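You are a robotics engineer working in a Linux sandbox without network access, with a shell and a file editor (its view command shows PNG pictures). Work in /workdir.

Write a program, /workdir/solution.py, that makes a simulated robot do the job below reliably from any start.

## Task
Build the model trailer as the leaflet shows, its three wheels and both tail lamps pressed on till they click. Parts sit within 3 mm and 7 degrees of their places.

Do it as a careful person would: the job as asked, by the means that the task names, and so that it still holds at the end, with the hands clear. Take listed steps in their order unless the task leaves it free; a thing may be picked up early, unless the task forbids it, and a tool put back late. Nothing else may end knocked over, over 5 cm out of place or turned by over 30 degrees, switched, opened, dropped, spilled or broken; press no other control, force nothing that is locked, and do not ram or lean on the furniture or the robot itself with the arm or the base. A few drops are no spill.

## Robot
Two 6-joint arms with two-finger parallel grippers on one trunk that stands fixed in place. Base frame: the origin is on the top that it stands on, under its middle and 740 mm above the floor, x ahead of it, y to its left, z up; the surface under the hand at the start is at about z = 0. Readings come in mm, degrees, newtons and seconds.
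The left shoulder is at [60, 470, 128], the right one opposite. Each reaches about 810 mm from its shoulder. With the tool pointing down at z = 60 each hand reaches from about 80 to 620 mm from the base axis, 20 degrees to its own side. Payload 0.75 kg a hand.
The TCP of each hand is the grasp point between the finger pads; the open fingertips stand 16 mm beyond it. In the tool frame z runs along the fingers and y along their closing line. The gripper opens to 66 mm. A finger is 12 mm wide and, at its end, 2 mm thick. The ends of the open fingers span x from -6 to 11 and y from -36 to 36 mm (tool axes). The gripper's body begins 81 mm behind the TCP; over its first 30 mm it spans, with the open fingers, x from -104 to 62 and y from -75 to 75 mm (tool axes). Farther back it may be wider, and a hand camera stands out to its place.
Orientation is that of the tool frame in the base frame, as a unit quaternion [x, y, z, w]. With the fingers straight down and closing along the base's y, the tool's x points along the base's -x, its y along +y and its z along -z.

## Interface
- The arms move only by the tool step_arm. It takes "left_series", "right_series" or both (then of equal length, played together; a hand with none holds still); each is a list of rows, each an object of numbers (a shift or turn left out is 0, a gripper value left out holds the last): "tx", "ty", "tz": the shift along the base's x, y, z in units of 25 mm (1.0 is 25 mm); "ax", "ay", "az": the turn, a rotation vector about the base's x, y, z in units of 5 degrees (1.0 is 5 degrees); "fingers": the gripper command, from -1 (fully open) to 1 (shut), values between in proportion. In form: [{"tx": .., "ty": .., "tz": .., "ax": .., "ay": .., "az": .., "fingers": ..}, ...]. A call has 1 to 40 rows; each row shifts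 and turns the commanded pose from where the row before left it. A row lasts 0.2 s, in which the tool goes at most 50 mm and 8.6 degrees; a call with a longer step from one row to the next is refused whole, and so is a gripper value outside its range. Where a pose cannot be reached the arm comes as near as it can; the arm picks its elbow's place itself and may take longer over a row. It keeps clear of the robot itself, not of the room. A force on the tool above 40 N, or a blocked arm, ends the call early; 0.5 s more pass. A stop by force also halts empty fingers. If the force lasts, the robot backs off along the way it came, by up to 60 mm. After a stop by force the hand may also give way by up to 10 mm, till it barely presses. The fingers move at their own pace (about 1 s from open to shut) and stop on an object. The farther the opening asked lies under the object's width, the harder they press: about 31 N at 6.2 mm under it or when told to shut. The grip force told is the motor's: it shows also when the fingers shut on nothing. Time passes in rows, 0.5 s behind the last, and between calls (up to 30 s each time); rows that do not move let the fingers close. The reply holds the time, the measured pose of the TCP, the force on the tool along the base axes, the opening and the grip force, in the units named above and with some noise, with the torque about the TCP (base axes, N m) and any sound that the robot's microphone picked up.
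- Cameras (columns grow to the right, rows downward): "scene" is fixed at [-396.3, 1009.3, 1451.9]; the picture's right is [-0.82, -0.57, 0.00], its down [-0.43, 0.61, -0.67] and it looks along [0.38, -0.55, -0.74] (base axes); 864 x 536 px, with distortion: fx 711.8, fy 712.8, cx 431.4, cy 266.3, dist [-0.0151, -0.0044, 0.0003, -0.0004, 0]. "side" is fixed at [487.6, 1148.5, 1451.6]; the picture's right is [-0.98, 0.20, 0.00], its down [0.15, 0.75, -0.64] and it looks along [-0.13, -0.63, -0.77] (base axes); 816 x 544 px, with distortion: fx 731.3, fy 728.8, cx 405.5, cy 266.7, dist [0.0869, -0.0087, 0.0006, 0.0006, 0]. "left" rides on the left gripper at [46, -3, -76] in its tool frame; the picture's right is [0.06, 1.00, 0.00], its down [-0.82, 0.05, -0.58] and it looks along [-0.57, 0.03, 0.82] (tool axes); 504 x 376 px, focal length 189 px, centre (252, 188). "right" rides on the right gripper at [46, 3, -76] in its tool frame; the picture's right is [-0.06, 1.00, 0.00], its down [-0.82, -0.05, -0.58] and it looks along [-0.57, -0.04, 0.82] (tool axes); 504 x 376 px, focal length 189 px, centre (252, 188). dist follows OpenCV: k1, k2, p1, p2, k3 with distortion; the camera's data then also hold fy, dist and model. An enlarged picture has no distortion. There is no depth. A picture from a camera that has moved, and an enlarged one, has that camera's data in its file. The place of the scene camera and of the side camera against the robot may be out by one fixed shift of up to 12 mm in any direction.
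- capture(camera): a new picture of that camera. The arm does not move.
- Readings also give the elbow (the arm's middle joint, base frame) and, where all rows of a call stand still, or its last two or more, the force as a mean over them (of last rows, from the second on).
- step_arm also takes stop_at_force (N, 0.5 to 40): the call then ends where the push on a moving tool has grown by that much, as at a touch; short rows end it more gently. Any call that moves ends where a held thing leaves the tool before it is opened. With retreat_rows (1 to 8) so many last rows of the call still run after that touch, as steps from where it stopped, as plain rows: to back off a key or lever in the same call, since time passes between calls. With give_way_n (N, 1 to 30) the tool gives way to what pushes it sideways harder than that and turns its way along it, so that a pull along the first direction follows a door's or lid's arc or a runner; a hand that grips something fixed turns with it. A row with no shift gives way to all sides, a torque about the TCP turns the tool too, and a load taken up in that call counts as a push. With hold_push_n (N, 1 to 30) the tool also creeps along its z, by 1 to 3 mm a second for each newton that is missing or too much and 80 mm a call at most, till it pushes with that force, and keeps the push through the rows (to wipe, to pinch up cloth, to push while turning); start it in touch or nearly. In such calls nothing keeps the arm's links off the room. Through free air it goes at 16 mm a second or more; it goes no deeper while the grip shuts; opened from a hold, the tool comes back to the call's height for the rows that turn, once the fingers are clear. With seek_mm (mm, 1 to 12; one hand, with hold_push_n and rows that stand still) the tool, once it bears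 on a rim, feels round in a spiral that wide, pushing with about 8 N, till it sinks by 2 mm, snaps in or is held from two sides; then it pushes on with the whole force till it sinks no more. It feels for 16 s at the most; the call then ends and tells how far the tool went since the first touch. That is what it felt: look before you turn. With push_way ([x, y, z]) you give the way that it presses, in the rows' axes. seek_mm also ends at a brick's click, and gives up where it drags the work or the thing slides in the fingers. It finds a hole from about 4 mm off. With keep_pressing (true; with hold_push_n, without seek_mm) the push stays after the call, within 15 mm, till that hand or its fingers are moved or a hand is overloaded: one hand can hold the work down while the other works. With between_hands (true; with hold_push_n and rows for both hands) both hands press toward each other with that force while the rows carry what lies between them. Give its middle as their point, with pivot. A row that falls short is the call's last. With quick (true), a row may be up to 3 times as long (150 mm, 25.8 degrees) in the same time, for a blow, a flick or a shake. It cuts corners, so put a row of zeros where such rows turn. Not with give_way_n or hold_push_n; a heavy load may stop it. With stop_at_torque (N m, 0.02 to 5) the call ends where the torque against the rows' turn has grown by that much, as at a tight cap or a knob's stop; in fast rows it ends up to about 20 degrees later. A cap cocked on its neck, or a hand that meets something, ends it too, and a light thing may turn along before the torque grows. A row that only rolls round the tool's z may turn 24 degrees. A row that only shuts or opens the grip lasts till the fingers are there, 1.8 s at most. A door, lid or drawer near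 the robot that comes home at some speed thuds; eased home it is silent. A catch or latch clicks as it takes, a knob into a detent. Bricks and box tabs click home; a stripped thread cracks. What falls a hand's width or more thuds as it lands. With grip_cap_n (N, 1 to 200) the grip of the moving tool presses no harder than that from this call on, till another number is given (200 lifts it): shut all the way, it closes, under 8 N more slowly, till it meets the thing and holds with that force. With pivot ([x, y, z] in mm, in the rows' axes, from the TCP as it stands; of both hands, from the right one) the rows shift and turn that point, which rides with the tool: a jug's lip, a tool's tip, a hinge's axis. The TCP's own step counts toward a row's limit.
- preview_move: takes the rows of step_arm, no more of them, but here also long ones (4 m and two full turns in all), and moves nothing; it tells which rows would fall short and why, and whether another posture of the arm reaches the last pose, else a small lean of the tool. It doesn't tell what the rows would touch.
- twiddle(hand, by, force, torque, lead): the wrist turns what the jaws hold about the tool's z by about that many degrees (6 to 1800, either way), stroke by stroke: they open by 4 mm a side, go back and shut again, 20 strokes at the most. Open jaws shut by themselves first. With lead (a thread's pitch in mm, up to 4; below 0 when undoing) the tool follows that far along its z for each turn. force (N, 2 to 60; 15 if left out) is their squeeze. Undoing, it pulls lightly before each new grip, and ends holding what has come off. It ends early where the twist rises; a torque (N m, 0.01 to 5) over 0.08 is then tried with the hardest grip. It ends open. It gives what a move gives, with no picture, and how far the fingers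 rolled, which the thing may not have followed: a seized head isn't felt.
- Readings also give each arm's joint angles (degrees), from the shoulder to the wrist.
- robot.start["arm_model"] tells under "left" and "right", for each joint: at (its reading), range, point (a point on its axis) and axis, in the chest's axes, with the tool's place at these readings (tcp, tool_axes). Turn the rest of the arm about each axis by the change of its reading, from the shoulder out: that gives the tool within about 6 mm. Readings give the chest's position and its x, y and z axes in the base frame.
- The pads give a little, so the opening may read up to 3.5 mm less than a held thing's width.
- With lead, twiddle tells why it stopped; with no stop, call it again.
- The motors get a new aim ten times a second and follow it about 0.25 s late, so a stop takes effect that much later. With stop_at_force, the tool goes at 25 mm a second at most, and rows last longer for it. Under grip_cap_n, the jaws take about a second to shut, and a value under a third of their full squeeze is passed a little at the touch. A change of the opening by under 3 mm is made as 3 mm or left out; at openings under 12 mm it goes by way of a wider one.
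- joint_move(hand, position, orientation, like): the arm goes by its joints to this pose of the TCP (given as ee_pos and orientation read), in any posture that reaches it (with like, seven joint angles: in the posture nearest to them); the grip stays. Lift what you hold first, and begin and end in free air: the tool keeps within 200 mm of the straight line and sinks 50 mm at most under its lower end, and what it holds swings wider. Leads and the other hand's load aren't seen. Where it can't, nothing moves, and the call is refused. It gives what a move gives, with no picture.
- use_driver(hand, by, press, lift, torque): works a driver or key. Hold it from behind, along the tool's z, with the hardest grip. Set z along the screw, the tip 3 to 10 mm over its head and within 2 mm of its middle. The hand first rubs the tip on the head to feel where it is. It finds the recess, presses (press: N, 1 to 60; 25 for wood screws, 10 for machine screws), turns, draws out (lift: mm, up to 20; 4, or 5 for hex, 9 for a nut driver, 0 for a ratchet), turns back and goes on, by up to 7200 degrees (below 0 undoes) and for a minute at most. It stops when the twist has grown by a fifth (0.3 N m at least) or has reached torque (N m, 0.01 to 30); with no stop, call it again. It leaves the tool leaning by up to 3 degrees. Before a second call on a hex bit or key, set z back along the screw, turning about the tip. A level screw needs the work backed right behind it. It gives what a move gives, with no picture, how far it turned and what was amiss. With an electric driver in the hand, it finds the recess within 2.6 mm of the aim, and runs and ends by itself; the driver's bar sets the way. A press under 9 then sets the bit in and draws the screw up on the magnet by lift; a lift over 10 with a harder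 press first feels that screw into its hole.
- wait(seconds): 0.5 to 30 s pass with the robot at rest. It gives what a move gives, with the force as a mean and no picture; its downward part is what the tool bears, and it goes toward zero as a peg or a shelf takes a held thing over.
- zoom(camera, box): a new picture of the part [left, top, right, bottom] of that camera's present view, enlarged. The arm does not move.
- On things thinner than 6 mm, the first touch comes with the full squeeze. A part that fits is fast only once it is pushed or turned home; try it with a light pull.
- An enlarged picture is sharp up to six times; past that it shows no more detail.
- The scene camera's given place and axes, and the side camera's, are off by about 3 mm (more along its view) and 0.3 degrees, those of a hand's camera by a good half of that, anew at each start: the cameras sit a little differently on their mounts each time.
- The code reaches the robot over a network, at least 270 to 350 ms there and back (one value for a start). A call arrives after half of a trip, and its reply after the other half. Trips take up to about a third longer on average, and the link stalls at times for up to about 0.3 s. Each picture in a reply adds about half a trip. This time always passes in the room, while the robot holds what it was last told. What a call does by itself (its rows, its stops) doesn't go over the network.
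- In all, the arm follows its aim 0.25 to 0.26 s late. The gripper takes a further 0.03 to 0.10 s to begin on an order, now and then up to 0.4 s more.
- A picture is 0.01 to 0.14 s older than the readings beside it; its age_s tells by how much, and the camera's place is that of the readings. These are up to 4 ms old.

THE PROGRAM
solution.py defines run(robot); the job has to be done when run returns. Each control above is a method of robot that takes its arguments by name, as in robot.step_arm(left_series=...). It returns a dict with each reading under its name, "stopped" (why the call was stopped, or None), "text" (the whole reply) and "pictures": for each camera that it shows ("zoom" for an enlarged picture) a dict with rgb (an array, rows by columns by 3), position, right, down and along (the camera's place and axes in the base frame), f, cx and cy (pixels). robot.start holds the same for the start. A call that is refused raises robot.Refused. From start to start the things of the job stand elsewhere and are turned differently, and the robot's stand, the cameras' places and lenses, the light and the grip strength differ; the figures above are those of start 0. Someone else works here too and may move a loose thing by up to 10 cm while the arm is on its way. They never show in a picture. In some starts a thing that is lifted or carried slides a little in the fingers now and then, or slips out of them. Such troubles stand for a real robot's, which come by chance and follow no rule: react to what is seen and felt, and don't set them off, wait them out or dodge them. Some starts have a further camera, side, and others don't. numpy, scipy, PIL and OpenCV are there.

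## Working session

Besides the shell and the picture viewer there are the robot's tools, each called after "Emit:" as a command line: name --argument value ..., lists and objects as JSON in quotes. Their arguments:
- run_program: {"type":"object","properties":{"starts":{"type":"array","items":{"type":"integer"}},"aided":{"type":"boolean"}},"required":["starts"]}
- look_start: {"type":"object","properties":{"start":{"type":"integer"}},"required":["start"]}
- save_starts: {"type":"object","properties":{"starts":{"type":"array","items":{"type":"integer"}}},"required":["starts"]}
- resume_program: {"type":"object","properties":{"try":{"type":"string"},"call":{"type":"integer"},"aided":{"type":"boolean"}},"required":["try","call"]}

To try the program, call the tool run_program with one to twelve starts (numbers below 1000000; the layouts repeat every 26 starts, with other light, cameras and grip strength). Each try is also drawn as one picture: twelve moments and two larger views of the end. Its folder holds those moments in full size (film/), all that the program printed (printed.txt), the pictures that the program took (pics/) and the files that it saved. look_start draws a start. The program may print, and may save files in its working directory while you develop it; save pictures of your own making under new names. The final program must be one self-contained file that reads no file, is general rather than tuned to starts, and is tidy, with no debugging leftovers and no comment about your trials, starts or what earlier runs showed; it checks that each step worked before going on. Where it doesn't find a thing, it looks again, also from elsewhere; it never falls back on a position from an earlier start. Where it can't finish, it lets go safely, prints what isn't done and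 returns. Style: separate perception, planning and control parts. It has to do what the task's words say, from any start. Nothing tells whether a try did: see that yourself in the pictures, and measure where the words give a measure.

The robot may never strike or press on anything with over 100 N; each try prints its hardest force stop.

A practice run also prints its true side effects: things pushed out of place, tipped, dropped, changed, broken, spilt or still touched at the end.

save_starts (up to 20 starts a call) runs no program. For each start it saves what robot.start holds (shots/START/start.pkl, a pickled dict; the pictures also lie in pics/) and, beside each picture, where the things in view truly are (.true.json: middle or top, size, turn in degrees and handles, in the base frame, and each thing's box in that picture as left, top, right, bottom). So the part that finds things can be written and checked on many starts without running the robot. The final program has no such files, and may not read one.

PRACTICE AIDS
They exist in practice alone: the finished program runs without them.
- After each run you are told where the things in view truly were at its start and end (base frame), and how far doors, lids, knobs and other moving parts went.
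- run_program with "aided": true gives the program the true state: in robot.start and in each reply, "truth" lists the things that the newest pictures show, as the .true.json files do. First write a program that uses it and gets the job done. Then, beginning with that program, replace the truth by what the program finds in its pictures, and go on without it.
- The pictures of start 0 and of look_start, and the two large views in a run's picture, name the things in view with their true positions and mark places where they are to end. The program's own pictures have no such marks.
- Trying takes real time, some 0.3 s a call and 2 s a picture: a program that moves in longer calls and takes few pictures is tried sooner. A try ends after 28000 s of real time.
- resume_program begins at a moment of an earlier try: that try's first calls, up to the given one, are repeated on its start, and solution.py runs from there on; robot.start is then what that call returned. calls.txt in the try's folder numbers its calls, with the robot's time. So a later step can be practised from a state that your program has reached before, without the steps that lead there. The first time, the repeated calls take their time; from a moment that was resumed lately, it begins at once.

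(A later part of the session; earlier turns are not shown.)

View /tmp/m0.png

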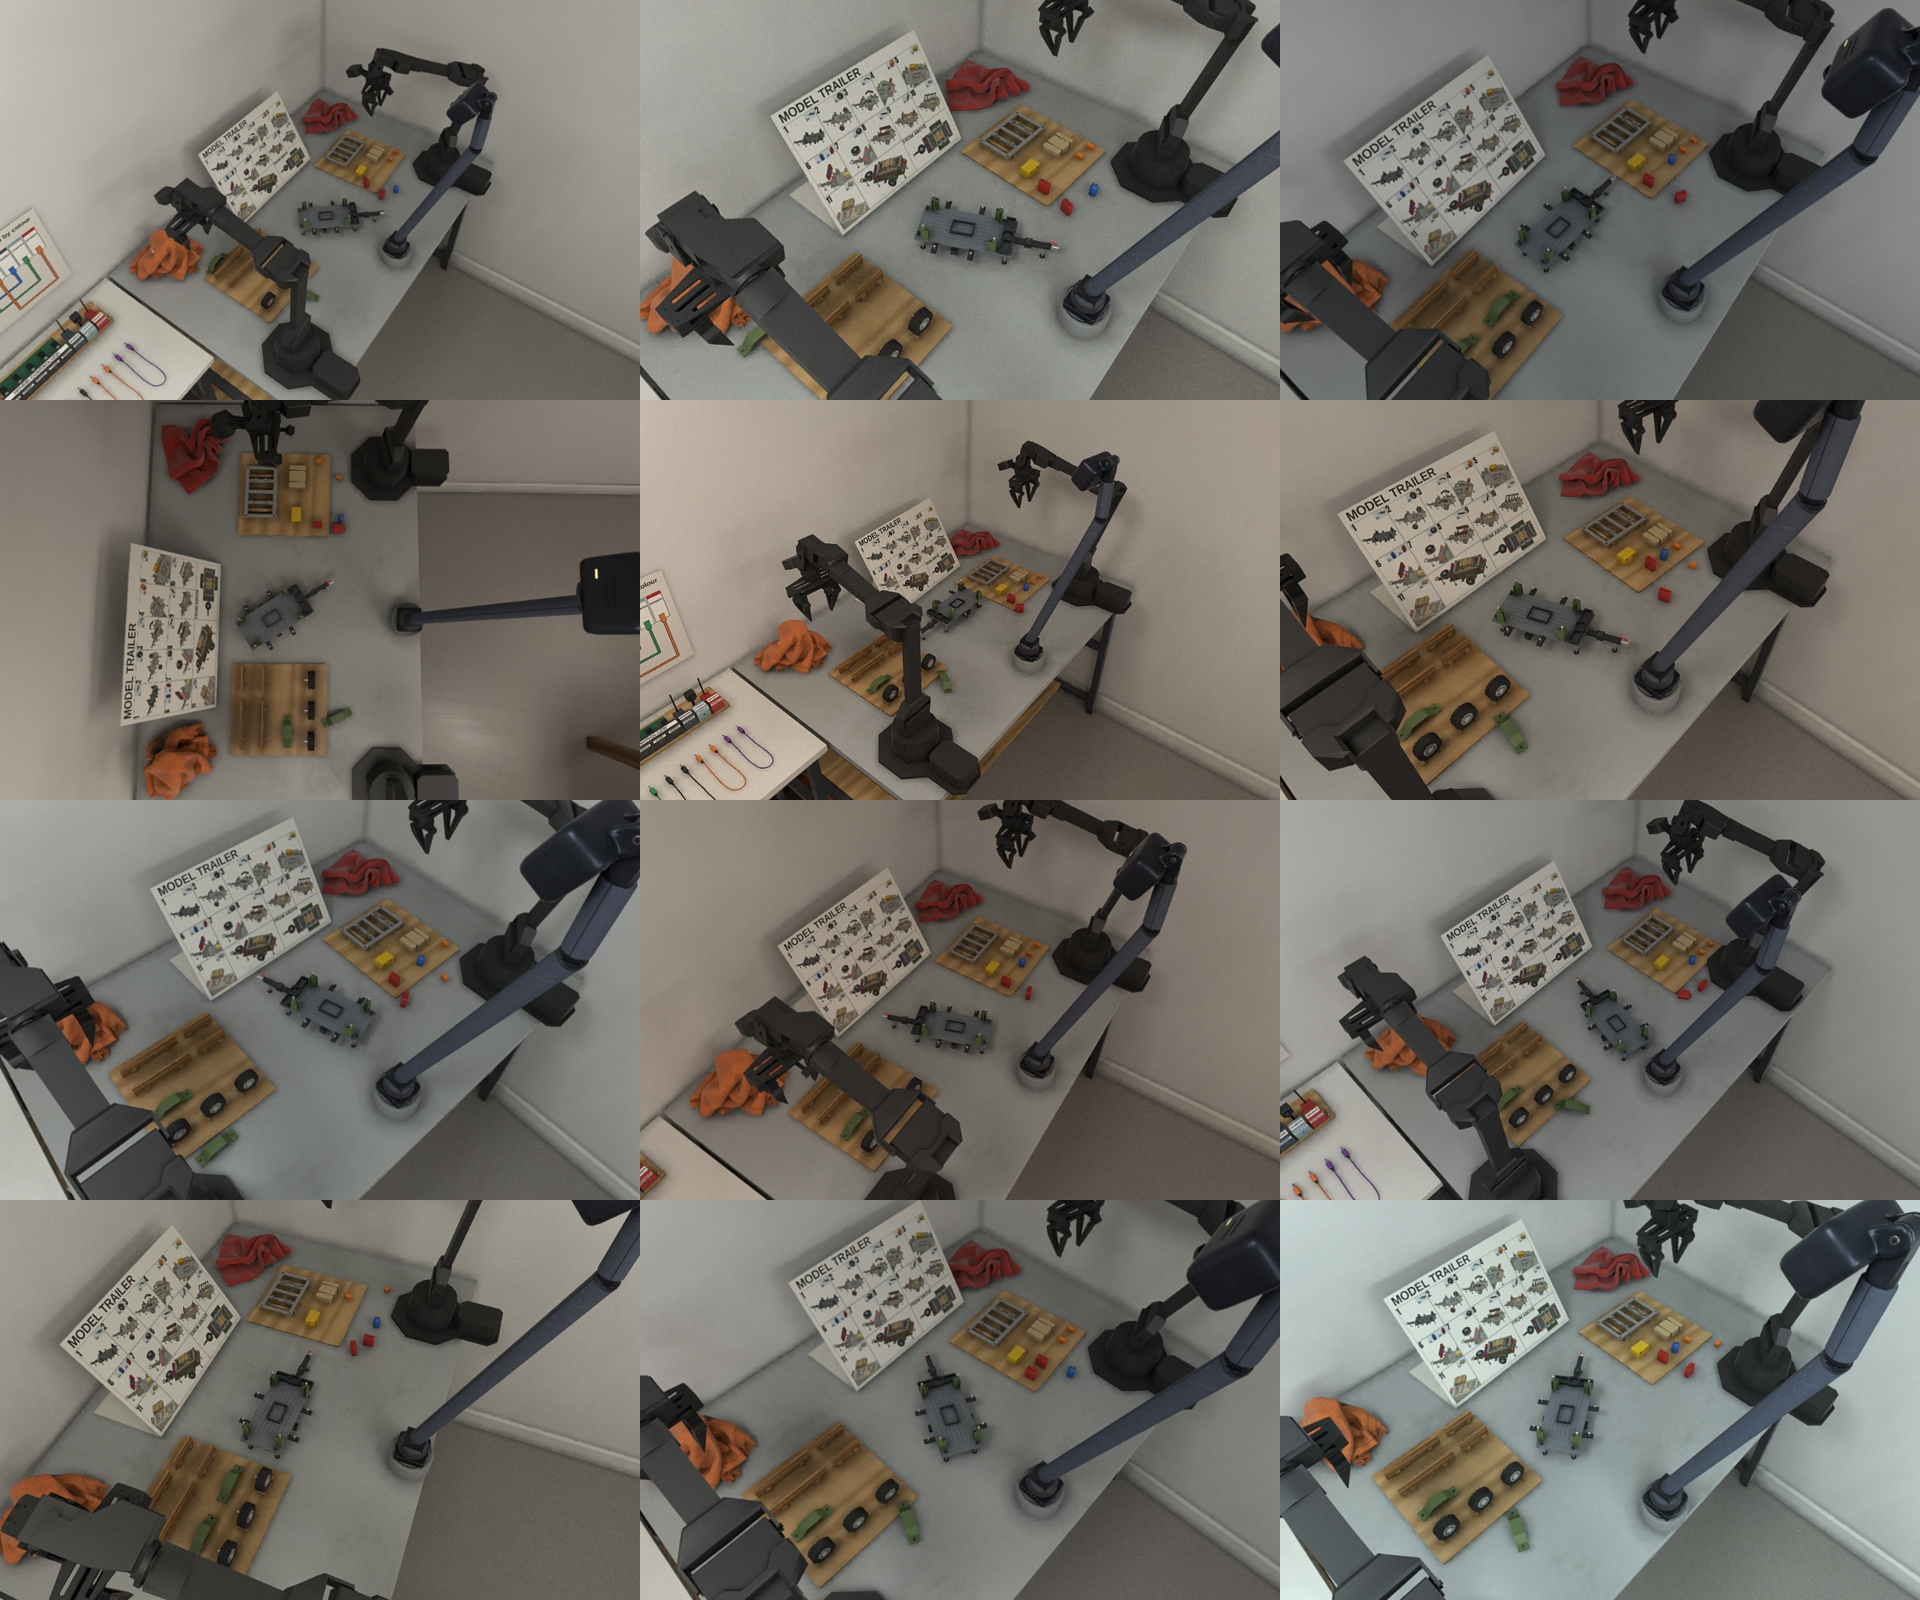

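```bash
cd /workdir && python3 - <<'E'
import json,glob,pickle,numpy as np
import importlib.metadata as m
print([(d.metadata['Name'],d.version) for d in m.distributions()])
for i in range(20):
    T={}
    for f in glob.glob(f'shots/{i}/pics/*.true.json'):
        for t in json.load(open(f))['things']:
            T[(t['name'],tuple(t['centre']))]=t
    s=pickle.load(open(f'shots/{i}/start.pkl','rb'))
    print(i,'scene',s['pictures']['scene']['position'],s['pictures']['scene']['f'],'side',s['pictures']['side']['position'] if 'side' in s['pictures'] else None, s['left_ee_pos'],s['right_ee_pos'])
    ab={'trailer chassis':'CH','trailer mudguard':'mud','long side board':'L','short end board':'S','jerry can':'can','model gas bottle':'gas','model tool chest':'chest','roof rack':'rack','roof tent case':'tent','trailer wheel':'W'}
    print('   ',' '.join(f"{ab.get(k[0],k[0])}({t['centre'][0]:.0f},{t['centre'][1]:.0f},{t['centre'][2]:.0f};{t['yaw']:.0f}"+(f",t{t['tilt']}" if t['tilt'] not in(0,90) or (t['tilt']==90 and 'wheel' not in k[0]) else '')+')' for k,t in sorted(T.items())))
E
```

```text
[('opencv-python-headless', '4.12.0.88'), ('PyOpenGL', '3.1.10'), ('scipy', '1.16.1'), ('pillow', '12.3.0'), ('fsspec', '2024.12.0'), ('numpy', '2.3.5'), ('absl-py', '2.2.2'), ('glfw', '2.10.0'), ('mujoco', '3.10.0'), ('etils', '1.12.0'), ('typing_extensions', '4.15.0'), ('importlib_resources', '6.4.4'), ('zipp', '3.21.0')]
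0 scene [-396.3 1009.3 1451.9] 711.8 side [ 487.6 1148.5 1451.6] [396.5, 470.4, 300.2] [287.7, -304.5, 305.2]
    can(172,-206,20;-178) can(250,-220,26;-125) L(370,350,22;-90) L(430,350,22;-90) gas(143,-262,19;160) chest(299,-262,18;-87) rack(413,-326,21;-87) tent(306,-382,16;-87) S(370,224,22;-90) S(430,224,22;-90) CH(226,-16,46;41) mud(157,301,13;22,t4) mud(472,371,13;97,t15) W(235,223,32;-90) W(235,308,32;-90) W(235,393,32;-90)
1 scene [-138.6  563.3  939.9] 706.2 side [-409.2  978.  1503.1] [299.8, 470.0, 312.0] [317.7, -355.9, 317.0]
    can(166,-214,20;-110) can(239,-230,26;-93) L(370,350,22;-90) L(430,350,22;-90) gas(145,-304,19;40) chest(302,-264,18;-93) rack(408,-340,21;-93) tent(295,-383,16;-93) S(370,224,22;-90) S(430,224,22;-90) CH(249,-19,46;26) mud(145,342,9;-100) mud(460,433,13;-93,t4) W(235,223,32;-90) W(235,308,32;-90) W(235,393,32;-90)
2 scene [-141.9  495.3  985.4] 657.6 side [516.  516.  984.7] [396.4, 472.1, 300.2] [351.2, -382.0, 307.2]
    can(143,-239,20;151) can(234,-231,26;-95) L(370,350,22;-90) L(430,350,22;-90) gas(226,-333,25;-95) chest(297,-266,18;-95) rack(400,-346,21;-95) tent(286,-386,16;-95) S(370,224,22;-90) S(430,224,22;-90) CH(312,-24,46;87) mud(300,248,15;-90) mud(300,372,15;-90) W(235,223,32;-90) W(235,308,32;-90) W(235,393,32;-90)
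3 scene [ 269.1   57.8 1172.6] 526.8 side [-247.   839.6 1075. ] [396.0, 469.7, 272.6] [373.5, -388.5, 280.0]
    can(199,-277,7;100,t90) can(266,-283,26;-91) L(420,300,22;-90) L(480,300,22;-90) gas(195,-307,19;84) chest(330,-314,18;-91) rack(439,-386,21;-91) tent(329,-434,16;-91) S(420,174,22;-90) S(480,174,22;-90) CH(347,-32,46;33) mud(205,283,13;-156,t4) mud(350,322,15;-90) W(286,173,32;-90) W(286,258,32;-90) W(286,343,32;-90)
4 scene [-609.2 1129.1 1186.8] 711.8 side [-244.1  638.3  752.9] [396.5, 468.6, 303.7] [321.1, -430.9, 311.2]
    can(167,-208,20;121) can(220,-230,26;-90) L(370,350,22;-90) L(430,350,22;-90) gas(220,-332,25;-90) chest(285,-260,18;-90) rack(395,-330,21;-90) tent(285,-380,16;-90) S(370,224,22;-90) S(430,224,22;-90) CH(339,1,46;-91) mud(153,237,13;-33,t4) mud(300,372,15;-90) W(235,223,32;-90) W(235,308,32;-90) W(235,393,32;-90)
5 scene [-292.1  484.   914.3] 677.9 side [-258.8 -462.6  914.3] [396.5, 470.2, 303.4] [307.3, -323.6, 310.5]
    can(142,-215,20;-74) can(230,-271,26;-93) L(370,350,22;-90) L(430,350,22;-90) gas(227,-323,25;-93) chest(296,-255,18;-93) rack(402,-331,21;-93) tent(289,-375,16;-93) S(370,224,22;-90) S(430,224,22;-90) CH(243,23,46;22) mud(151,263,12;-10,t4) mud(300,372,15;-90) W(236,223,32;-90) W(236,308,32;-90) W(236,393,32;-90)
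6 scene [-242.1  425.6  941.1] 636.0 side [-209.5 -431.4  941. ] [300.2, 470.5, 323.7] [253.2, -333.3, 359.8]
    can(162,-206,20;-149) can(220,-230,26;-90) L(370,350,22;-90) L(430,350,22;-90) gas(220,-332,25;-90) chest(285,-260,18;-90) rack(395,-330,21;-90) tent(285,-380,16;-90) S(370,224,22;-90) S(430,224,22;-90) CH(298,-15,46;-162) mud(162,350,9;-88) mud(300,372,15;-90) W(235,223,32;-90) W(235,308,32;-90) W(235,393,32;-90)
7 scene [-263.7  763.7 1171.7] 711.8 side [578.5 540.6 911.9] [299.8, 469.2, 310.3] [317.1, -412.7, 316.1]
    can(143,-232,20;18) can(220,-230,26;-90) L(370,350,22;-90) L(430,350,22;-90) gas(220,-332,25;-90) chest(285,-260,18;-90) rack(395,-330,21;-90) tent(285,-380,16;-90) S(370,224,22;-90) S(430,224,22;-90) CH(296,33,46;-160) mud(171,301,12;-93,t16) mud(300,372,15;-90) W(236,223,32;-90) W(236,308,32;-90) W(236,393,32;-90)
8 scene [-367.3  633.5 1243.9] 711.8 side [451.1 529.3 970. ] [396.4, 468.8, 306.2] [269.9, -375.3, 313.2]
    can(105,-326,20;177) can(128,-268,7;31,t90) L(320,300,22;-90) L(380,300,22;-90) gas(190,-384,25;-89) chest(254,-311,18;-89) rack(365,-379,21;-89) tent(256,-431,16;-89) S(320,174,22;-90) S(380,174,22;-90) CH(243,-38,46;168) mud(112,224,13;36,t4) mud(250,322,15;-90) W(185,173,32;-90) W(185,258,32;-90) W(185,343,32;-90)
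9 scene [  8.5 550.4 953. ] 630.1 side [-536.5  756.9 1527.7] [299.8, 471.3, 321.7] [353.1, -438.4, 327.1]
    can(191,-305,20;-87) can(221,-264,20;30) L(420,300,22;-90) L(480,300,22;-90) gas(191,-379,19;-59) chest(361,-325,18;-90) rack(472,-394,21;-90) tent(362,-445,16;-90) S(420,174,22;-90) S(480,174,22;-90) CH(316,-42,46;89) mud(350,198,15;-90) mud(350,322,15;-90) W(285,173,32;-90) W(285,258,32;-90) W(285,343,32;-90)
10 scene [-165.1  423.5  942.5] 623.9 side [-487.1  754.3 1533.6] [396.5, 470.3, 291.7] [266.7, -393.7, 298.3]
    can(210,-240,26;-84) can(215,-289,26;-84) L(370,350,22;-90) L(430,350,22;-90) gas(143,-320,19;44) chest(278,-263,18;-84) rack(394,-322,21;-84) tent(290,-382,16;-84) S(370,224,22;-90) S(430,224,22;-90) CH(310,-23,46;151) mud(157,232,13;154,t4) mud(300,372,15;-90) W(235,223,32;-90) W(235,308,32;-90) W(235,393,32;-90)
11 scene [-219.7  423.4  937.3] 642.3 side [-582.   759.1 1501.7] [299.8, 471.0, 311.1] [283.9, -307.8, 317.5]
    can(195,-347,20;-178) can(272,-331,26;-91) L(420,300,22;-90) L(480,300,22;-90) gas(271,-383,25;-91) chest(338,-312,18;-91) rack(446,-384,21;-91) tent(336,-432,16;-91) S(420,174,22;-90) S(480,174,22;-90) CH(337,-55,46;125) mud(186,242,9;157) mud(350,322,15;-90) W(285,173,32;-90) W(285,258,32;-90) W(285,343,32;-90)
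12 scene [-378.1  959.7  842.2] 711.8 side [ 561.5 1408.2 1123.6] [395.0, 468.3, 242.3] [324.0, -353.5, 248.9]
    can(191,-302,20;-172) can(291,-276,26;-89) L(420,300,22;-90) L(480,300,22;-90) gas(292,-378,25;-89) chest(356,-305,18;-89) rack(467,-374,21;-89) tent(357,-425,16;-89) S(420,174,22;-90) S(480,174,22;-90) CH(341,-18,46;172) mud(192,167,12;163,t4) mud(350,322,15;-90) W(286,173,32;-90) W(286,258,32;-90) W(286,343,32;-90)
13 scene [-63.9 452.  999.7] 596.2 side [ 670.2  618.1 1286.1] [299.9, 470.0, 323.5] [327.8, -481.8, 353.7]
    can(197,-265,20;-28) can(276,-260,26;160) L(420,300,22;-90) L(480,300,22;-90) gas(272,-384,25;-86) chest(331,-308,18;-86) rack(446,-370,21;-86) tent(340,-427,16;-86) S(420,174,22;-90) S(480,174,22;-90) CH(264,-43,46;27) mud(350,198,15;-90) mud(350,322,15;-90) W(285,173,32;-90) W(285,258,32;-90) W(285,343,32;-90)
14 scene [-255.5  542.7  898.9] 631.1 side [ 299.3 1193.1 1440.3] [396.1, 468.9, 278.5] [368.9, -395.9, 285.9]
    can(116,-209,20;-58) can(182,-226,26;-91) L(320,350,22;-90) L(380,350,22;-90) gas(181,-328,25;-91) chest(247,-257,18;-91) rack(356,-328,21;-91) tent(245,-377,16;-91) S(320,224,22;-90) S(380,224,22;-90) CH(228,-30,46;-3) mud(100,259,12;47,t5) mud(250,372,15;-90) W(185,223,32;-90) W(185,308,32;-90) W(185,393,32;-90)
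15 scene [-465.3  992.7 1435.3] 711.8 side [-174.6  563.5  893.3] [396.1, 469.1, 290.3] [286.2, -340.7, 296.7]
    can(184,-278,26;-93) can(187,-228,26;-93) L(320,350,22;-90) L(380,350,22;-90) gas(181,-330,25;-93) chest(250,-262,18;-93) rack(356,-338,21;-93) tent(243,-382,16;-93) S(320,224,22;-90) S(380,224,22;-90) CH(255,-53,46;9) mud(112,316,13;133,t4) mud(250,372,15;-90) W(185,223,32;-90) W(185,308,32;-90) W(185,393,32;-90)
16 scene [-115.4  485.9  968.6] 638.0 side [-107.1 -462.7  968.2] [395.3, 471.6, 265.5] [341.7, -377.7, 272.3]
    can(149,-285,20;-179) can(219,-205,26;-21) L(370,350,22;-90) L(430,350,22;-90) gas(220,-332,25;-90) chest(285,-260,18;-90) rack(395,-330,21;-90) tent(285,-380,16;-90) S(370,224,22;-90) S(430,224,22;-90) CH(303,35,46;-162) mud(300,248,15;-90) mud(300,372,15;-90) W(235,223,32;-90) W(235,308,32;-90) W(235,393,32;-90)
17 scene [-83.3 498.1 958.7] 629.2 side [-525.5 1142.6 1223.7] [395.8, 468.7, 271.8] [265.2, -369.8, 277.8]
    can(193,-261,20;8) can(270,-230,26;-90) L(420,350,22;-90) L(480,350,22;-90) gas(270,-332,25;-90) chest(335,-260,18;-90) rack(445,-330,21;-90) tent(335,-380,16;-90) S(420,224,22;-90) S(480,224,22;-90) CH(231,31,46;-27) mud(225,295,13;-80,t4) mud(350,372,15;-90) W(285,223,32;-90) W(285,308,32;-90) W(285,393,32;-90)
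18 scene [-184.7  500.4  919.7] 698.8 side [-519.6  870.9 1479.2] [396.2, 468.7, 281.3] [327.2, -350.4, 288.3]
    can(241,-266,26;-96) can(246,-216,26;-96) L(370,350,22;-90) L(430,350,22;-90) gas(235,-318,25;-96) chest(308,-253,18;-96) rack(410,-334,21;-96) tent(295,-372,16;-96) S(370,224,22;-90) S(430,224,22;-90) CH(251,-2,46;-32) mud(300,248,15;-90) mud(300,372,15;-90) W(236,223,32;-90) W(236,308,32;-90) W(236,393,32;-90)
19 scene [-95.8 692.2 764.8] 576.2 side [573.8 996.1 973.2] [300.0, 469.1, 324.0] [285.3, -307.0, 355.1]
    can(224,-287,26;-86) can(267,-210,26;141) L(370,350,22;-90) L(430,350,22;-90) gas(150,-238,19;-136) chest(287,-262,18;-86) rack(402,-324,21;-86) tent(295,-382,16;-86) S(370,224,22;-90) S(430,224,22;-90) CH(310,-1,46;-124) mud(300,248,15;-90) mud(300,372,15;-90) W(236,223,32;-90) W(236,308,32;-90) W(236,393,32;-90)
```

```bash
cd /workdir && mkdir -p dev && cat > solution.py <<'E'
import numpy as np, pickle, time, os, sys
from PIL import Image
from scipy.spatial.transform import Rotation as Rot
def run(robot):
    s=robot.start
    print(os.getcwd(), os.cpu_count(), sys.version)
    def show(tag,r,h='right'):
        print(tag,r['time'],r[h+'_ee_pos'],np.round((Rot.from_quat(r[h+'_orientation'])*Rot.from_quat([0,1,0,0]).inv()).as_rotvec(degrees=True),2),r[h+'_contact_force'],r[h+'_joint angles'],r[h+'_finger_gap'],r['stopped'],list(r.get('pictures',{})),round(time.time()-t0,1))
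    t0=time.time()
    show('start',s)
    r=robot.step_arm(right_series=[{}]); show('zero',r); print(r['text']); print(r.keys())
    r=robot.step_arm(right_series=[{}]*3); show('zero',r)
    r=robot.step_arm(right_series=[{'ty':1,'tz':-0.5}]*10); show('y250 z-125',r)
    r=robot.step_arm(right_series=[{}]*3); show('zero',r)
    r=robot.wait(seconds=2); show('wait',r)
    for ax in 'xyz':
        for sg in (1,-1):
            for i in range(8):
                r=robot.step_arm(right_series=[{'t'+ax:sg*0.08}]); show(f'{ax}{sg*2}',r)
    print(robot.preview_move(right_series=[{'ty':8}])['text'])
E
```

```text
(no output)
```

Emit:
run_program --starts '[0]' --aided true

```text
start 0: the program ran to its end; ended at 61 s after 54 calls; force stops 0; side effects: none; picture: runs/003_start0/film.png
truly, at the start (base frame, mm): trailer chassis middle [226.0, -16.0, 46.0], turned 41.0 degrees; trailer mudguard middle [472.0, 371.0, 13.0], turned 97.0 degrees; long side board middle [370.0, 350.0, 22.0], turned -90.0 degrees; short end board middle [370.0, 224.0, 22.0], turned -90.0 degrees; jerry can middle [250.0, -220.0, 26.0], turned -125.0 degrees; trailer mudguard middle [157.0, 301.0, 13.0], turned 22.0 degrees; long side board middle [430.0, 350.0, 22.0], turned -90.0 degrees; short end board middle [430.0, 224.0, 22.0], turned -90.0 degrees; jerry can middle [172.0, -206.0, 20.0], turned -178.0 degrees; model gas bottle middle [143.0, -262.0, 19.0], turned 160.0 degrees; model tool chest middle [299.0, -262.0, 18.0], turned -87.0 degrees; roof rack middle [413.0, -326.0, 21.0], turned -87.0 degrees; roof tent case middle [306.0, -382.0, 16.0], turned -87.0 degrees; trailer wheel middle [235.0, 393.0, 32.0], turned -90.0 degrees; trailer wheel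 middle [235.0, 308.0, 32.0], turned -90.0 degrees; trailer wheel middle [235.0, 223.0, 32.0], turned -90.0 degrees
truly, at the end (base frame, mm): trailer chassis middle [226.0, -16.0, 46.0], turned 41.0 degrees; trailer mudguard middle [472.0, 371.0, 13.0], turned 97.0 degrees; long side board middle [370.0, 350.0, 22.0], turned -90.0 degrees; short end board middle [370.0, 224.0, 22.0], turned -90.0 degrees; jerry can middle [250.0, -220.0, 26.0], turned -125.0 degrees; trailer mudguard middle [157.0, 301.0, 13.0], turned 22.0 degrees; long side board middle [430.0, 350.0, 22.0], turned -90.0 degrees; short end board middle [430.0, 224.0, 22.0], turned -90.0 degrees; jerry can middle [172.0, -206.0, 20.0], turned -178.0 degrees; model gas bottle middle [143.0, -262.0, 19.0], turned 160.0 degrees; model tool chest middle [299.0, -262.0, 18.0], turned -87.0 degrees; roof rack middle [413.0, -326.0, 21.0], turned -87.0 degrees; roof tent case middle [306.0, -382.0, 16.0], turned -87.0 degrees; trailer wheel middle [235.0, 393.0, 32.0], turned -90.0 degrees; trailer wheel middle [235.0, 308.0, 32.0], turned -90.0 degrees; trailer wheel middle [235.0, 223.0, 32.0], turned -90.0 degrees
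.0, 2.3] [61.9, 26.1, 0.0, 64.4, 0.0, 91.6, 61.7] 66.0 None [] 38.4
y-2 42.2 [285.5, -50.2, 169.0] [-1.95  0.92  0.23] [5.9, 13.4, 1.9] [61.8, 25.7, 0.0, 65.0, 0.0, 91.4, 61.5] 66.0 None [] 39.2
y-2 43.2 [284.9, -53.1, 168.9] [-1.95  1.03  0.23] [6.6, 12.3, 2.3] [61.7, 25.1, 0.0, 66.0, 0.0, 91.0, 61.4] 66.0 None [] 40.4
z2 44.3 [284.6, -53.6, 168.9] [-1.95  1.03  0.23] [2.5, 5.9, 0.1] [61.7, 25.1, 0.0, 66.0, 0.0, 91.2, 61.4] 66.0 None [] 41.4
z2 45.3 [284.1, -55.3, 169.4] [-2.41  1.15  0.23] [-0.7, 1.2, -5.0] [61.6, 25.1, 0.0, 66.0, 0.0, 91.6, 61.4] 66.0 None [] 42.3
z2 46.4 [284.1, -55.2, 171.0] [-2.41  1.15  0.23] [-0.9, 0.1, -5.3] [61.6, 25.1, 0.0, 65.7, 0.0, 92.0, 61.4] 66.0 None [] 43.4
z2 47.4 [284.1, -55.1, 173.8] [-2.29  1.15  0.11] [-1.2, 0.1, -4.4] [61.6, 25.0, 0.0, 65.2, 0.0, 92.4, 61.4] 66.0 None [] 44.4
z2 48.4 [284.4, -54.4, 176.8] [-2.18  1.15  0.11] [-1.0, -1.9, -4.6] [61.6, 25.0, 0.0, 64.7, 0.0, 92.8, 61.4] 66.0 None [] 45.9
z2 49.5 [284.6, -54.7, 179.2] [-2.18  1.15  0.11] [-1.3, -2.5, -4.8] [61.6, 25.0, 0.0, 64.2, 0.0, 93.3, 61.4] 66.0 None [] 46.8
z2 50.6 [284.4, -55.0, 180.0] [-2.29  1.15  0.11] [-1.8, -0.4, -4.1] [61.6, 25.0, 0.0, 64.1, 0.0, 93.5, 61.4] 66.0 None [] 47.8
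z2 51.6 [284.7, -54.8, 183.2] [-2.06  1.15  0.11] [-2.1, -1.7, -4.8] [61.6, 25.0, 0.0, 63.5, 0.0, 93.9, 61.4] 66.0 None [] 48.9
z-2 52.7 [284.9, -54.4, 183.4] [-2.06  1.03  0.11] [2.0, 5.5, 1.1] [61.6, 25.0, 0.0, 63.5, 0.0, 93.8, 61.4] 66.0 None [] 49.9
z-2 53.8 [285.5, -53.6, 183.5] [-1.83  0.92  0.11] [2.8, 7.7, 1.3] [61.6, 24.9, 0.0, 63.5, 0.0, 93.6, 61.4] 66.0 None [] 51.3
z-2 54.8 [286.0, -53.1, 182.5] [-1.6   0.8   0.11] [4.9, 10.5, 3.1] [61.6, 24.9, 0.0, 63.7, 0.0, 93.2, 61.4] 66.0 None [] 52.3
z-2 55.9 [285.6, -53.5, 178.8] [-1.72  0.92  0.11] [5.5, 11.6, 3.0] [61.6, 24.9, 0.0, 64.5, 0.0, 92.5, 61.4] 66.0 None [] 53.2
z-2 56.9 [285.8, -53.1, 178.8] [-1.6   0.8   0.11] [3.5, 8.5, 2.0] [61.6, 24.9, 0.0, 64.5, 0.0, 92.4, 61.4] 66.0 None [] 54.1
z-2 58.0 [285.8, -53.4, 175.7] [-1.6   0.8   0.11] [4.3, 9.7, 2.7] [61.5, 24.9, 0.0, 65.1, 0.0, 91.9, 61.4] 66.0 None [] 55.1
z-2 59.0 [286.0, -53.1, 175.3] [-1.49  0.8   0.11] [4.8, 8.1, 3.2] [61.5, 24.8, 0.0, 65.2, 0.0, 91.6, 61.4] 66.0 None [] 56.5
z-2 60.1 [286.0, -53.5, 172.0] [-1.6   0.8   0.11] [3.8, 8.5, 2.6] [61.5, 24.8, 0.0, 65.9, 0.0, 91.1, 61.4] 66.0 None [] 57.5
right hand would fall short: row 1 (row 1: the arm is stretched; short by 116.0 mm and 0.0 degrees; no clear posture reaches the last pose from here)
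```

```bash
cd /workdir && cat runs/003_start0/printed.txt | cut -c1-200 | head -64
```

```text
/workdir/runs/003_start0 2 3.13.15 (main, Aug  5 2026, 12:25:43) [GCC 15.3.0]
start 0.0 [287.7, -304.5, 305.2] [-0.57  0.8   0.23] [0.3, 0.3, 0.0] [36.0, -12.5, 0.0, 88.8, 0.0, 104.8, 35.8] 66.0 None ['scene', 'right', 'left', 'side'] 0.0
zero 0.9 [287.6, -304.6, 305.2] [-0.57  0.8   0.11] [0.4, -0.2, -0.7] [36.0, -12.5, 0.0, 88.7, 0.0, 104.8, 35.8] 66.0 None [] 1.0
time: 0.9
left_ee_pos: [396.7, 470.6, 300.2]
left_orientation: [0.003, 1.0, 0.002, -0.01]
left_contact_force: [-1.7, -0.5, -1.6]
left_mean force: [-0.76, 0.28, -0.97]
left_wrist_torque: [-0.07, 0.02, -0.04]
left_finger_gap: 66.0
left_gripper_force: 0.0
left_joint angles: [0.0, -2.1, 0.0, 78.6, -0.2, 104.6, -0.4]
left_elbow: [109.1, 469.9, 430.0]
right_ee_pos: [287.6, -304.6, 305.2]
right_orientation: [-0.001, 1.0, -0.005, -0.007]
right_contact_force: [0.4, -0.2, -0.7]
right_mean force: [-0.19, -0.08, -0.01]
right_wrist_torque: [0.05, 0.02, 0.0]
right_finger_gap: 66.0
right_gripper_force: 0.0
right_joint angles: [36.0, -12.5, 0.0, 88.7, 0.0, 104.8, 35.8]
right_elbow: [53.9, -474.1, 434.1]
right joints allow a turn about the tool's z of: [140.0, -210.0]
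chest position: [-0.2, 0.2, 127.9]
chest axes: [[1.0, 0.0, 0.0], [0.0, 1.0, 0.0], [0.0, 0.0, 1.0]]
dict_keys(['stopped', 'text', 'time', 'left_ee_pos', 'left_orientation', 'left_contact_force', 'left_mean force', 'left_wrist_torque', 'left_finger_gap', 'left_gripper_force', 'left_joint angles', 'le
zero 2.4 [287.6, -304.6, 305.2] [-0.57  0.8   0.11] [-0.9, -0.2, 0.2] [36.0, -12.5, 0.0, 88.7, 0.0, 104.8, 35.8] 66.0 None [] 2.5
y250 z-125 5.3 [286.1, -59.2, 175.9] [-1.26  0.69  0.34] [-4.7, -10.5, -3.4] [61.2, 23.5, 0.0, 67.3, 0.0, 90.7, 60.8] 66.0 None [] 5.4
zero 6.7 [286.4, -58.2, 176.2] [-1.15  0.57  0.34] [-5.3, -10.7, -3.4] [61.2, 23.6, 0.0, 67.1, 0.0, 90.7, 60.9] 66.0 None [] 7.1
wait 9.5 [286.5, -57.9, 176.3] [-1.15  0.57  0.34] [-4.9, -8.4, -3.0] [61.2, 23.6, 0.0, 67.0, 0.0, 90.7, 60.9] 66.0 None [] 9.3
x2 10.6 [286.5, -57.7, 176.0] [-1.15  0.57  0.34] [-5.1, -8.9, -2.8] [61.2, 23.7, 0.0, 67.0, 0.0, 90.7, 60.9] 66.0 None [] 10.0
x2 11.7 [287.2, -56.5, 176.4] [-1.15  0.57  0.34] [-6.5, -11.7, -3.9] [61.2, 24.0, 0.0, 66.3, 0.0, 91.0, 60.9] 66.0 None [] 11.4
x2 12.7 [288.8, -56.8, 176.3] [-1.15  0.57  0.11] [-6.7, -10.2, -3.9] [61.1, 24.2, 0.0, 66.0, 0.0, 91.2, 60.9] 66.0 None [] 12.4
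x2 13.8 [290.7, -56.3, 176.3] [-1.15  0.57  0.23] [-6.4, -10.2, -4.1] [60.9, 24.5, 0.0, 65.6, 0.0, 91.3, 60.7] 66.0 None [] 13.4
x2 14.8 [293.1, -55.8, 177.0] [-1.15  0.57  0.11] [-6.6, -10.1, -3.8] [60.6, 24.8, 0.0, 64.9, 0.0, 91.6, 60.4] 66.0 None [] 14.3
x2 15.8 [296.4, -56.3, 176.1] [-1.15  0.57  0.11] [-6.9, -10.2, -5.0] [60.3, 25.1, 0.0, 64.6, 0.0, 91.7, 60.1] 66.0 None [] 15.2
x2 16.9 [297.6, -56.0, 176.1] [-1.15  0.69  0.23] [-7.0, -10.1, -4.0] [60.2, 25.4, 0.0, 64.2, 0.0, 91.9, 59.9] 66.0 None [] 16.5
x2 17.9 [299.7, -56.4, 176.2] [-1.15  0.69  0.11] [-7.2, -10.0, -3.7] [59.9, 25.5, 0.0, 64.0, 0.0, 91.9, 59.7] 66.0 None [] 17.5
x-2 19.0 [299.8, -56.3, 176.3] [-1.15  0.69  0.11] [-4.3, -8.4, -1.2] [59.9, 25.5, 0.0, 63.9, 0.0, 92.0, 59.7] 66.0 None [] 18.3
x-2 20.0 [299.9, -56.3, 176.3] [-1.15  0.57  0.11] [-1.4, -2.5, -0.1] [59.9, 25.5, 0.0, 63.9, 0.0, 91.9, 59.7] 66.0 None [] 19.3
x-2 21.1 [299.7, -56.1, 175.7] [-1.15  0.57  0.11] [3.6, 5.4, 2.5] [59.9, 25.5, 0.0, 64.1, 0.0, 91.8, 59.7] 66.0 None [] 20.2
x-2 22.1 [297.2, -55.9, 173.2] [-1.38  0.8   0.23] [6.3, 9.0, 1.7] [60.2, 25.5, 0.0, 64.6, 0.0, 91.6, 60.0] 66.0 None [] 21.6
x-2 23.1 [296.2, -55.9, 172.3] [-1.49  0.8   0.23] [6.0, 8.7, 3.0] [60.3, 25.5, 0.0, 64.8, 0.0, 91.5, 60.1] 66.0 None [] 22.5
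x-2 24.2 [293.5, -55.7, 170.4] [-1.72  0.92  0.23] [7.5, 10.3, 2.6] [60.6, 25.5, 0.0, 65.2, 0.0, 91.4, 60.4] 66.0 None [] 23.4
x-2 25.3 [291.4, -55.7, 169.0] [-1.95  1.03  0.11] [7.9, 12.3, 2.0] [60.8, 25.4, 0.0, 65.6, 0.0, 91.2, 60.6] 66.0 None [] 24.3
x-2 26.4 [289.8, -55.1, 169.1] [-1.95  1.03  0.11] [7.3, 12.5, 2.0] [61.0, 25.2, 0.0, 65.8, 0.0, 91.1, 60.9] 66.0 None [] 25.2
y2 27.4 [288.2, -55.0, 169.0] [-2.06  1.15  0.11] [-1.1, -3.6, -3.7] [61.2, 25.2, 0.0, 65.8, 0.0, 91.3, 61.0] 66.0 None [] 26.5
y2 28.5 [288.2, -54.3, 170.2] [-1.95  1.03  0.11] [-1.9, -4.4, -3.5] [61.2, 25.2, 0.0, 65.6, 0.0, 91.3, 61.1] 66.0 None [] 27.3
y2 29.5 [288.6, -52.4, 174.3] [-1.38  0.69  0.11] [-5.1, -9.7, -3.9] [61.3, 25.2, 0.0, 64.8, 0.0, 91.6, 61.1] 66.0 None [] 28.3
y2 30.6 [288.2, -49.9, 175.3] [-1.26  0.57  0.23] [-6.0, -11.0, -3.9] [61.5, 25.6, 0.0, 64.0, 0.0, 91.8, 61.3] 66.0 None [] 29.2
y2 31.6 [288.0, -48.6, 175.5] [-1.26  0.57  0.23] [-5.9, -11.9, -4.1] [61.6, 25.8, 0.0, 63.7, 0.0, 92.0, 61.4] 66.0 None [] 29.9
y2 32.7 [288.7, -46.5, 177.0] [-1.26  0.57  0.11] [-5.5, -11.6, -3.6] [61.6, 26.2, 0.0, 62.7, 0.0, 92.4, 61.5] 66.0 None [] 31.0
y2 33.7 [288.4, -44.6, 176.0] [-1.26  0.57  0.11] [-5.9, -11.8, -4.3] [61.8, 26.6, 0.0, 62.2, 0.0, 92.5, 61.6] 66.0 None [] 31.9
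y2 34.8 [288.6, -42.5, 176.2] [-1.26  0.57  0.23] [-4.4, -11.7, -3.8] [61.9, 27.1, 0.0, 61.4, 0.0, 92.9, 61.7] 66.0 None [] 32.8
y-2 35.9 [288.8, -41.8, 175.8] [-1.15  0.57  0.23] [2.2, 4.0, 2.7] [61.9, 27.2, 0.0, 61.2, 0.0, 92.8, 61.7] 66.0 None [] 33.8
y-2 36.9 [288.3, -42.2, 173.6] [-1.26  0.69  0.23] [3.9, 8.5, 3.4] [61.9, 27.2, 0.0, 61.7, 0.0, 92.6, 61.7] 66.0 None [] 34.7
y-2 38.0 [287.5, -43.9, 169.4] [-1.83  0.92  0.11] [6.1, 11.3, 3.0] [61.9, 27.2, 0.0, 62.5, 0.0, 92.3, 61.7] 66.0 None [] 36.0
y-2 39.0 [286.8, -45.3, 168.3] [-1.95  1.03  0.11] [7.2, 12.9, 2.3] [61.9, 27.0, 0.0, 63.2, 0.0, 92.1, 61.7] 66.0 None [] 36.8
y-2 40.1 [285.7, -47.2, 167.8] [-1.95  1.03  0.11] [6.3, 14.0, 2.7] [61.9, 26.4, 0.0, 64.1, 0.0, 91.7, 61.7] 66.0 None [] 37.6
y-2 41.1 [285.2, -48.4, 168.7] [-1.95  1.03  0.23] [6.2, 14.0, 2.3] [61.9, 26.1, 0.0, 64.4, 0.0, 91.6, 61.7] 66.0 None [] 38.4
y-2 42.2 [285.5, -50.2, 169.0] [-1.95  0.92  0.23] [5.9, 13.4, 1.9] [61.8, 25.7, 0.0, 65.0, 0.0, 91.4, 61.5] 66.0 None [] 39.2
y-2 43.2 [284.9, -53.1, 168.9] [-1.95  1.03  0.23] [6.6, 12.3, 2.3] [61.7, 25.1, 0.0, 66.0, 0.0, 91.0, 61.4] 66.0 None [] 40.4
z2 44.3 [284.6, -53.6, 168.9] [-1.95  1.03  0.23] [2.5, 5.9, 0.1] [61.7, 25.1, 0.0, 66.0, 0.0, 91.2, 61.4] 66.0 None [] 41.4
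z2 45.3 [284.1, -55.3, 169.4] [-2.41  1.15  0.23] [-0.7, 1.2, -5.0] [61.6, 25.1, 0.0, 66.0, 0.0, 91.6, 61.4] 66.0 None [] 42.3
```

```bash
cd /workdir && cat > dev/lib0.py <<'E'
import numpy as np, pickle, time
from scipy.spatial.transform import Rotation as Rot
D=np.pi/180
def rx(a): c,s=np.cos(a*D),np.sin(a*D); return np.array([[1,0,0],[0,c,-s],[0,s,c]])
def ry(a): c,s=np.cos(a*D),np.sin(a*D); return np.array([[c,0,s],[0,1,0],[-s,0,c]])
def rz(a): c,s=np.cos(a*D),np.sin(a*D); return np.array([[c,-s,0],[s,c,0],[0,0,1]])
def pose(R=None,p=(0,0,0)):
    T=np.eye(4)
    if R is not None: T[:3,:3]=R
    T[:3,3]=p; return T
DOWN=np.diag([-1.,1,-1])
SIDE={'left':1,'right':-1}
def fk(h,q):
    m=-SIDE[h]
    R=rz(m*q[0])@ry(q[1]); p=np.array([60,470*SIDE[h],128.])+R@[59.55,0,300]
    R=R@ry(q[2]); p=p+R@[0,0,300]
    R=R@rz(m*q[3])@ry(q[4])@rz(m*q[5])
    return pose(R,p+R@[0,0,199.7])
def ik(h,T):
    m=-SIDE[h]
    w=T[:3,3]-199.7*T[:3,2]-[60,470*SIDE[h],128]
    a=np.arctan2(w[1],w[0])/D; r=np.hypot(w[0],w[1]); d=np.hypot(r,w[2])
    L=np.hypot(59.55,300); b=np.arctan2(59.55,300)/D
    e=np.arccos(np.clip((d*d-L*L-9e4)/(600*L),-1,1))
    q2=np.arctan2(r,w[2])/D-np.arctan2(300*np.sin(e),L+300*np.cos(e))/D-b
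    q3=e/D+b
    M=(rz(a)@ry(q2+q3)).T@T[:3,:3]
    q5=np.arccos(np.clip(M[2,2],-1,1))/D; q4=np.arctan2(M[1,2],M[0,2])/D; q6=np.arctan2(M[2,1],-M[2,0])/D
    return np.array([m*a,q2,q3,m*q4,q5,m*q6])
def readpose(r,h): return pose(Rot.from_quat(r[h+'_orientation']).as_matrix(),r[h+'_ee_pos'])
class Rig:
    def __init__(s,robot):
        s.robot=robot; s.r=robot.start; s.cmd={h:readpose(s.r,h) for h in SIDE}; s.log=[]; s.pics={}
        s.t0=time.time()
    def rec(s,kind,r):
        s.log.append((kind,{h:s.cmd[h].copy() for h in SIDE},{k:v for k,v in r.items() if k!='pictures'}))
        if 'left_ee_pos' in r: s.r=r
    def rows(s,A,B,n):
        dp=(B[:3,3]-A[:3,3])/n/25; w=Rot.from_matrix(B[:3,:3]@A[:3,:3].T).as_rotvec(degrees=True)/n/5
        return [dict(tx=dp[0],ty=dp[1],tz=dp[2],ax=w[0],ay=w[1],az=w[2]) for _ in range(n)]
    def move(s,left=None,right=None,step=35,fingers=None,**kw):
        G={h:T for h,T in(('left',left),('right',right)) if T is not None}
        n=1
        for h,T in G.items():
            n=max(n,int(np.ceil(np.linalg.norm(T[:3,3]-s.cmd[h][:3,3])/step)),int(np.ceil(Rot.from_matrix(T[:3,:3]@s.cmd[h][:3,:3].T).magnitude()/D/8)))
        a={h+'_series':[{k:float(v) for k,v in r.items()} for r in s.rows(s.cmd[h],T,n)] for h,T in G.items()}
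        if fingers is not None:
            for v in a.values(): v[0]['fingers']=fingers
        r=s.robot.step_arm(**a,**kw)
        for h,T in G.items(): s.cmd[h]=T.copy()
        s.rec('move',r)
        if r['stopped']: print('STOP',r['stopped'])
        return r
    def grip(s,h,f,**kw):
        r=s.robot.step_arm(**{h+'_series':[{'fingers':float(f)}]},**kw); s.rec('grip',r); return r
    def pic(s,name,cam,box=None):
        r=s.robot.capture(camera=cam) if box is None else s.robot.zoom(camera=cam,box=[float(b) for b in box])
        p=dict(r['pictures'][cam if box is None else 'zoom']); p['cam']=cam
        p['read']={k:v for k,v in s.r.items() if k not in('pictures','text')}
        p['keys']=list(r.keys()); p['box']=box; p['truth']=r.get('truth')
        s.pics[name]=p; return p
    def save(s):
        pickle.dump((s.log,s.pics),open('data.pkl','wb'))
def proj(p,X):
    d=np.asarray(X,float)-p['position']; z=d@p['along']
    return np.stack([p['cx']+p['f']*(d@p['right'])/z,p['cy']+p.get('fy',p['f'])*(d@p['down'])/z],-1)
E
cat > solution.py <<'E'
import sys; sys.path.insert(0,'/workdir/dev')
from lib0 import *
def run(robot):
    print('begin',time.time())
    g=Rig(robot); s=robot.start
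    T={}
    for t in s['truth']: T.setdefault(t['name'],[]).append(t)
    ch=T['trailer chassis'][0]; c=np.array(ch['centre']); Rc=rz(ch['yaw'])
    g.move(left=pose(rz(60)@DOWN,[200,700,300]))
    for cam in('scene','side'):
        P=s['pictures'][cam]; H,W=P['rgb'].shape[:2]
        for n,X in [('chA',c+Rc@[-70,0,0]),('chB',c+Rc@[70,0,0]),('rack',T['roof rack'][0]['centre']),('small',np.array(T['model tool chest'][0]['centre'])+[-50,-60,0]),('wheel',T['trailer wheel'][1]['centre'])]:
            u=proj(P,X); u=np.clip(u,[W/12,H/12],[W-W/12,H-H/12]); g.pic(cam+n,cam,[u[0]-W/12,u[1]-H/12,u[0]+W/12,u[1]+H/12])
    print('t',time.time(),g.r['time'])
    g.move(right=pose(rz(60)@DOWN,[c[0],c[1]-20,160]))
    p=g.pic('r0','right'); print(p['keys'])
    p=g.pic('r0z','right',[126,0,378,188]); print({k:v for k,v in p.items() if k in('f','cx','cy')},p['rgb'].shape)
    g.save()
    print('end',time.time())
E
```

```text
(no output)
```

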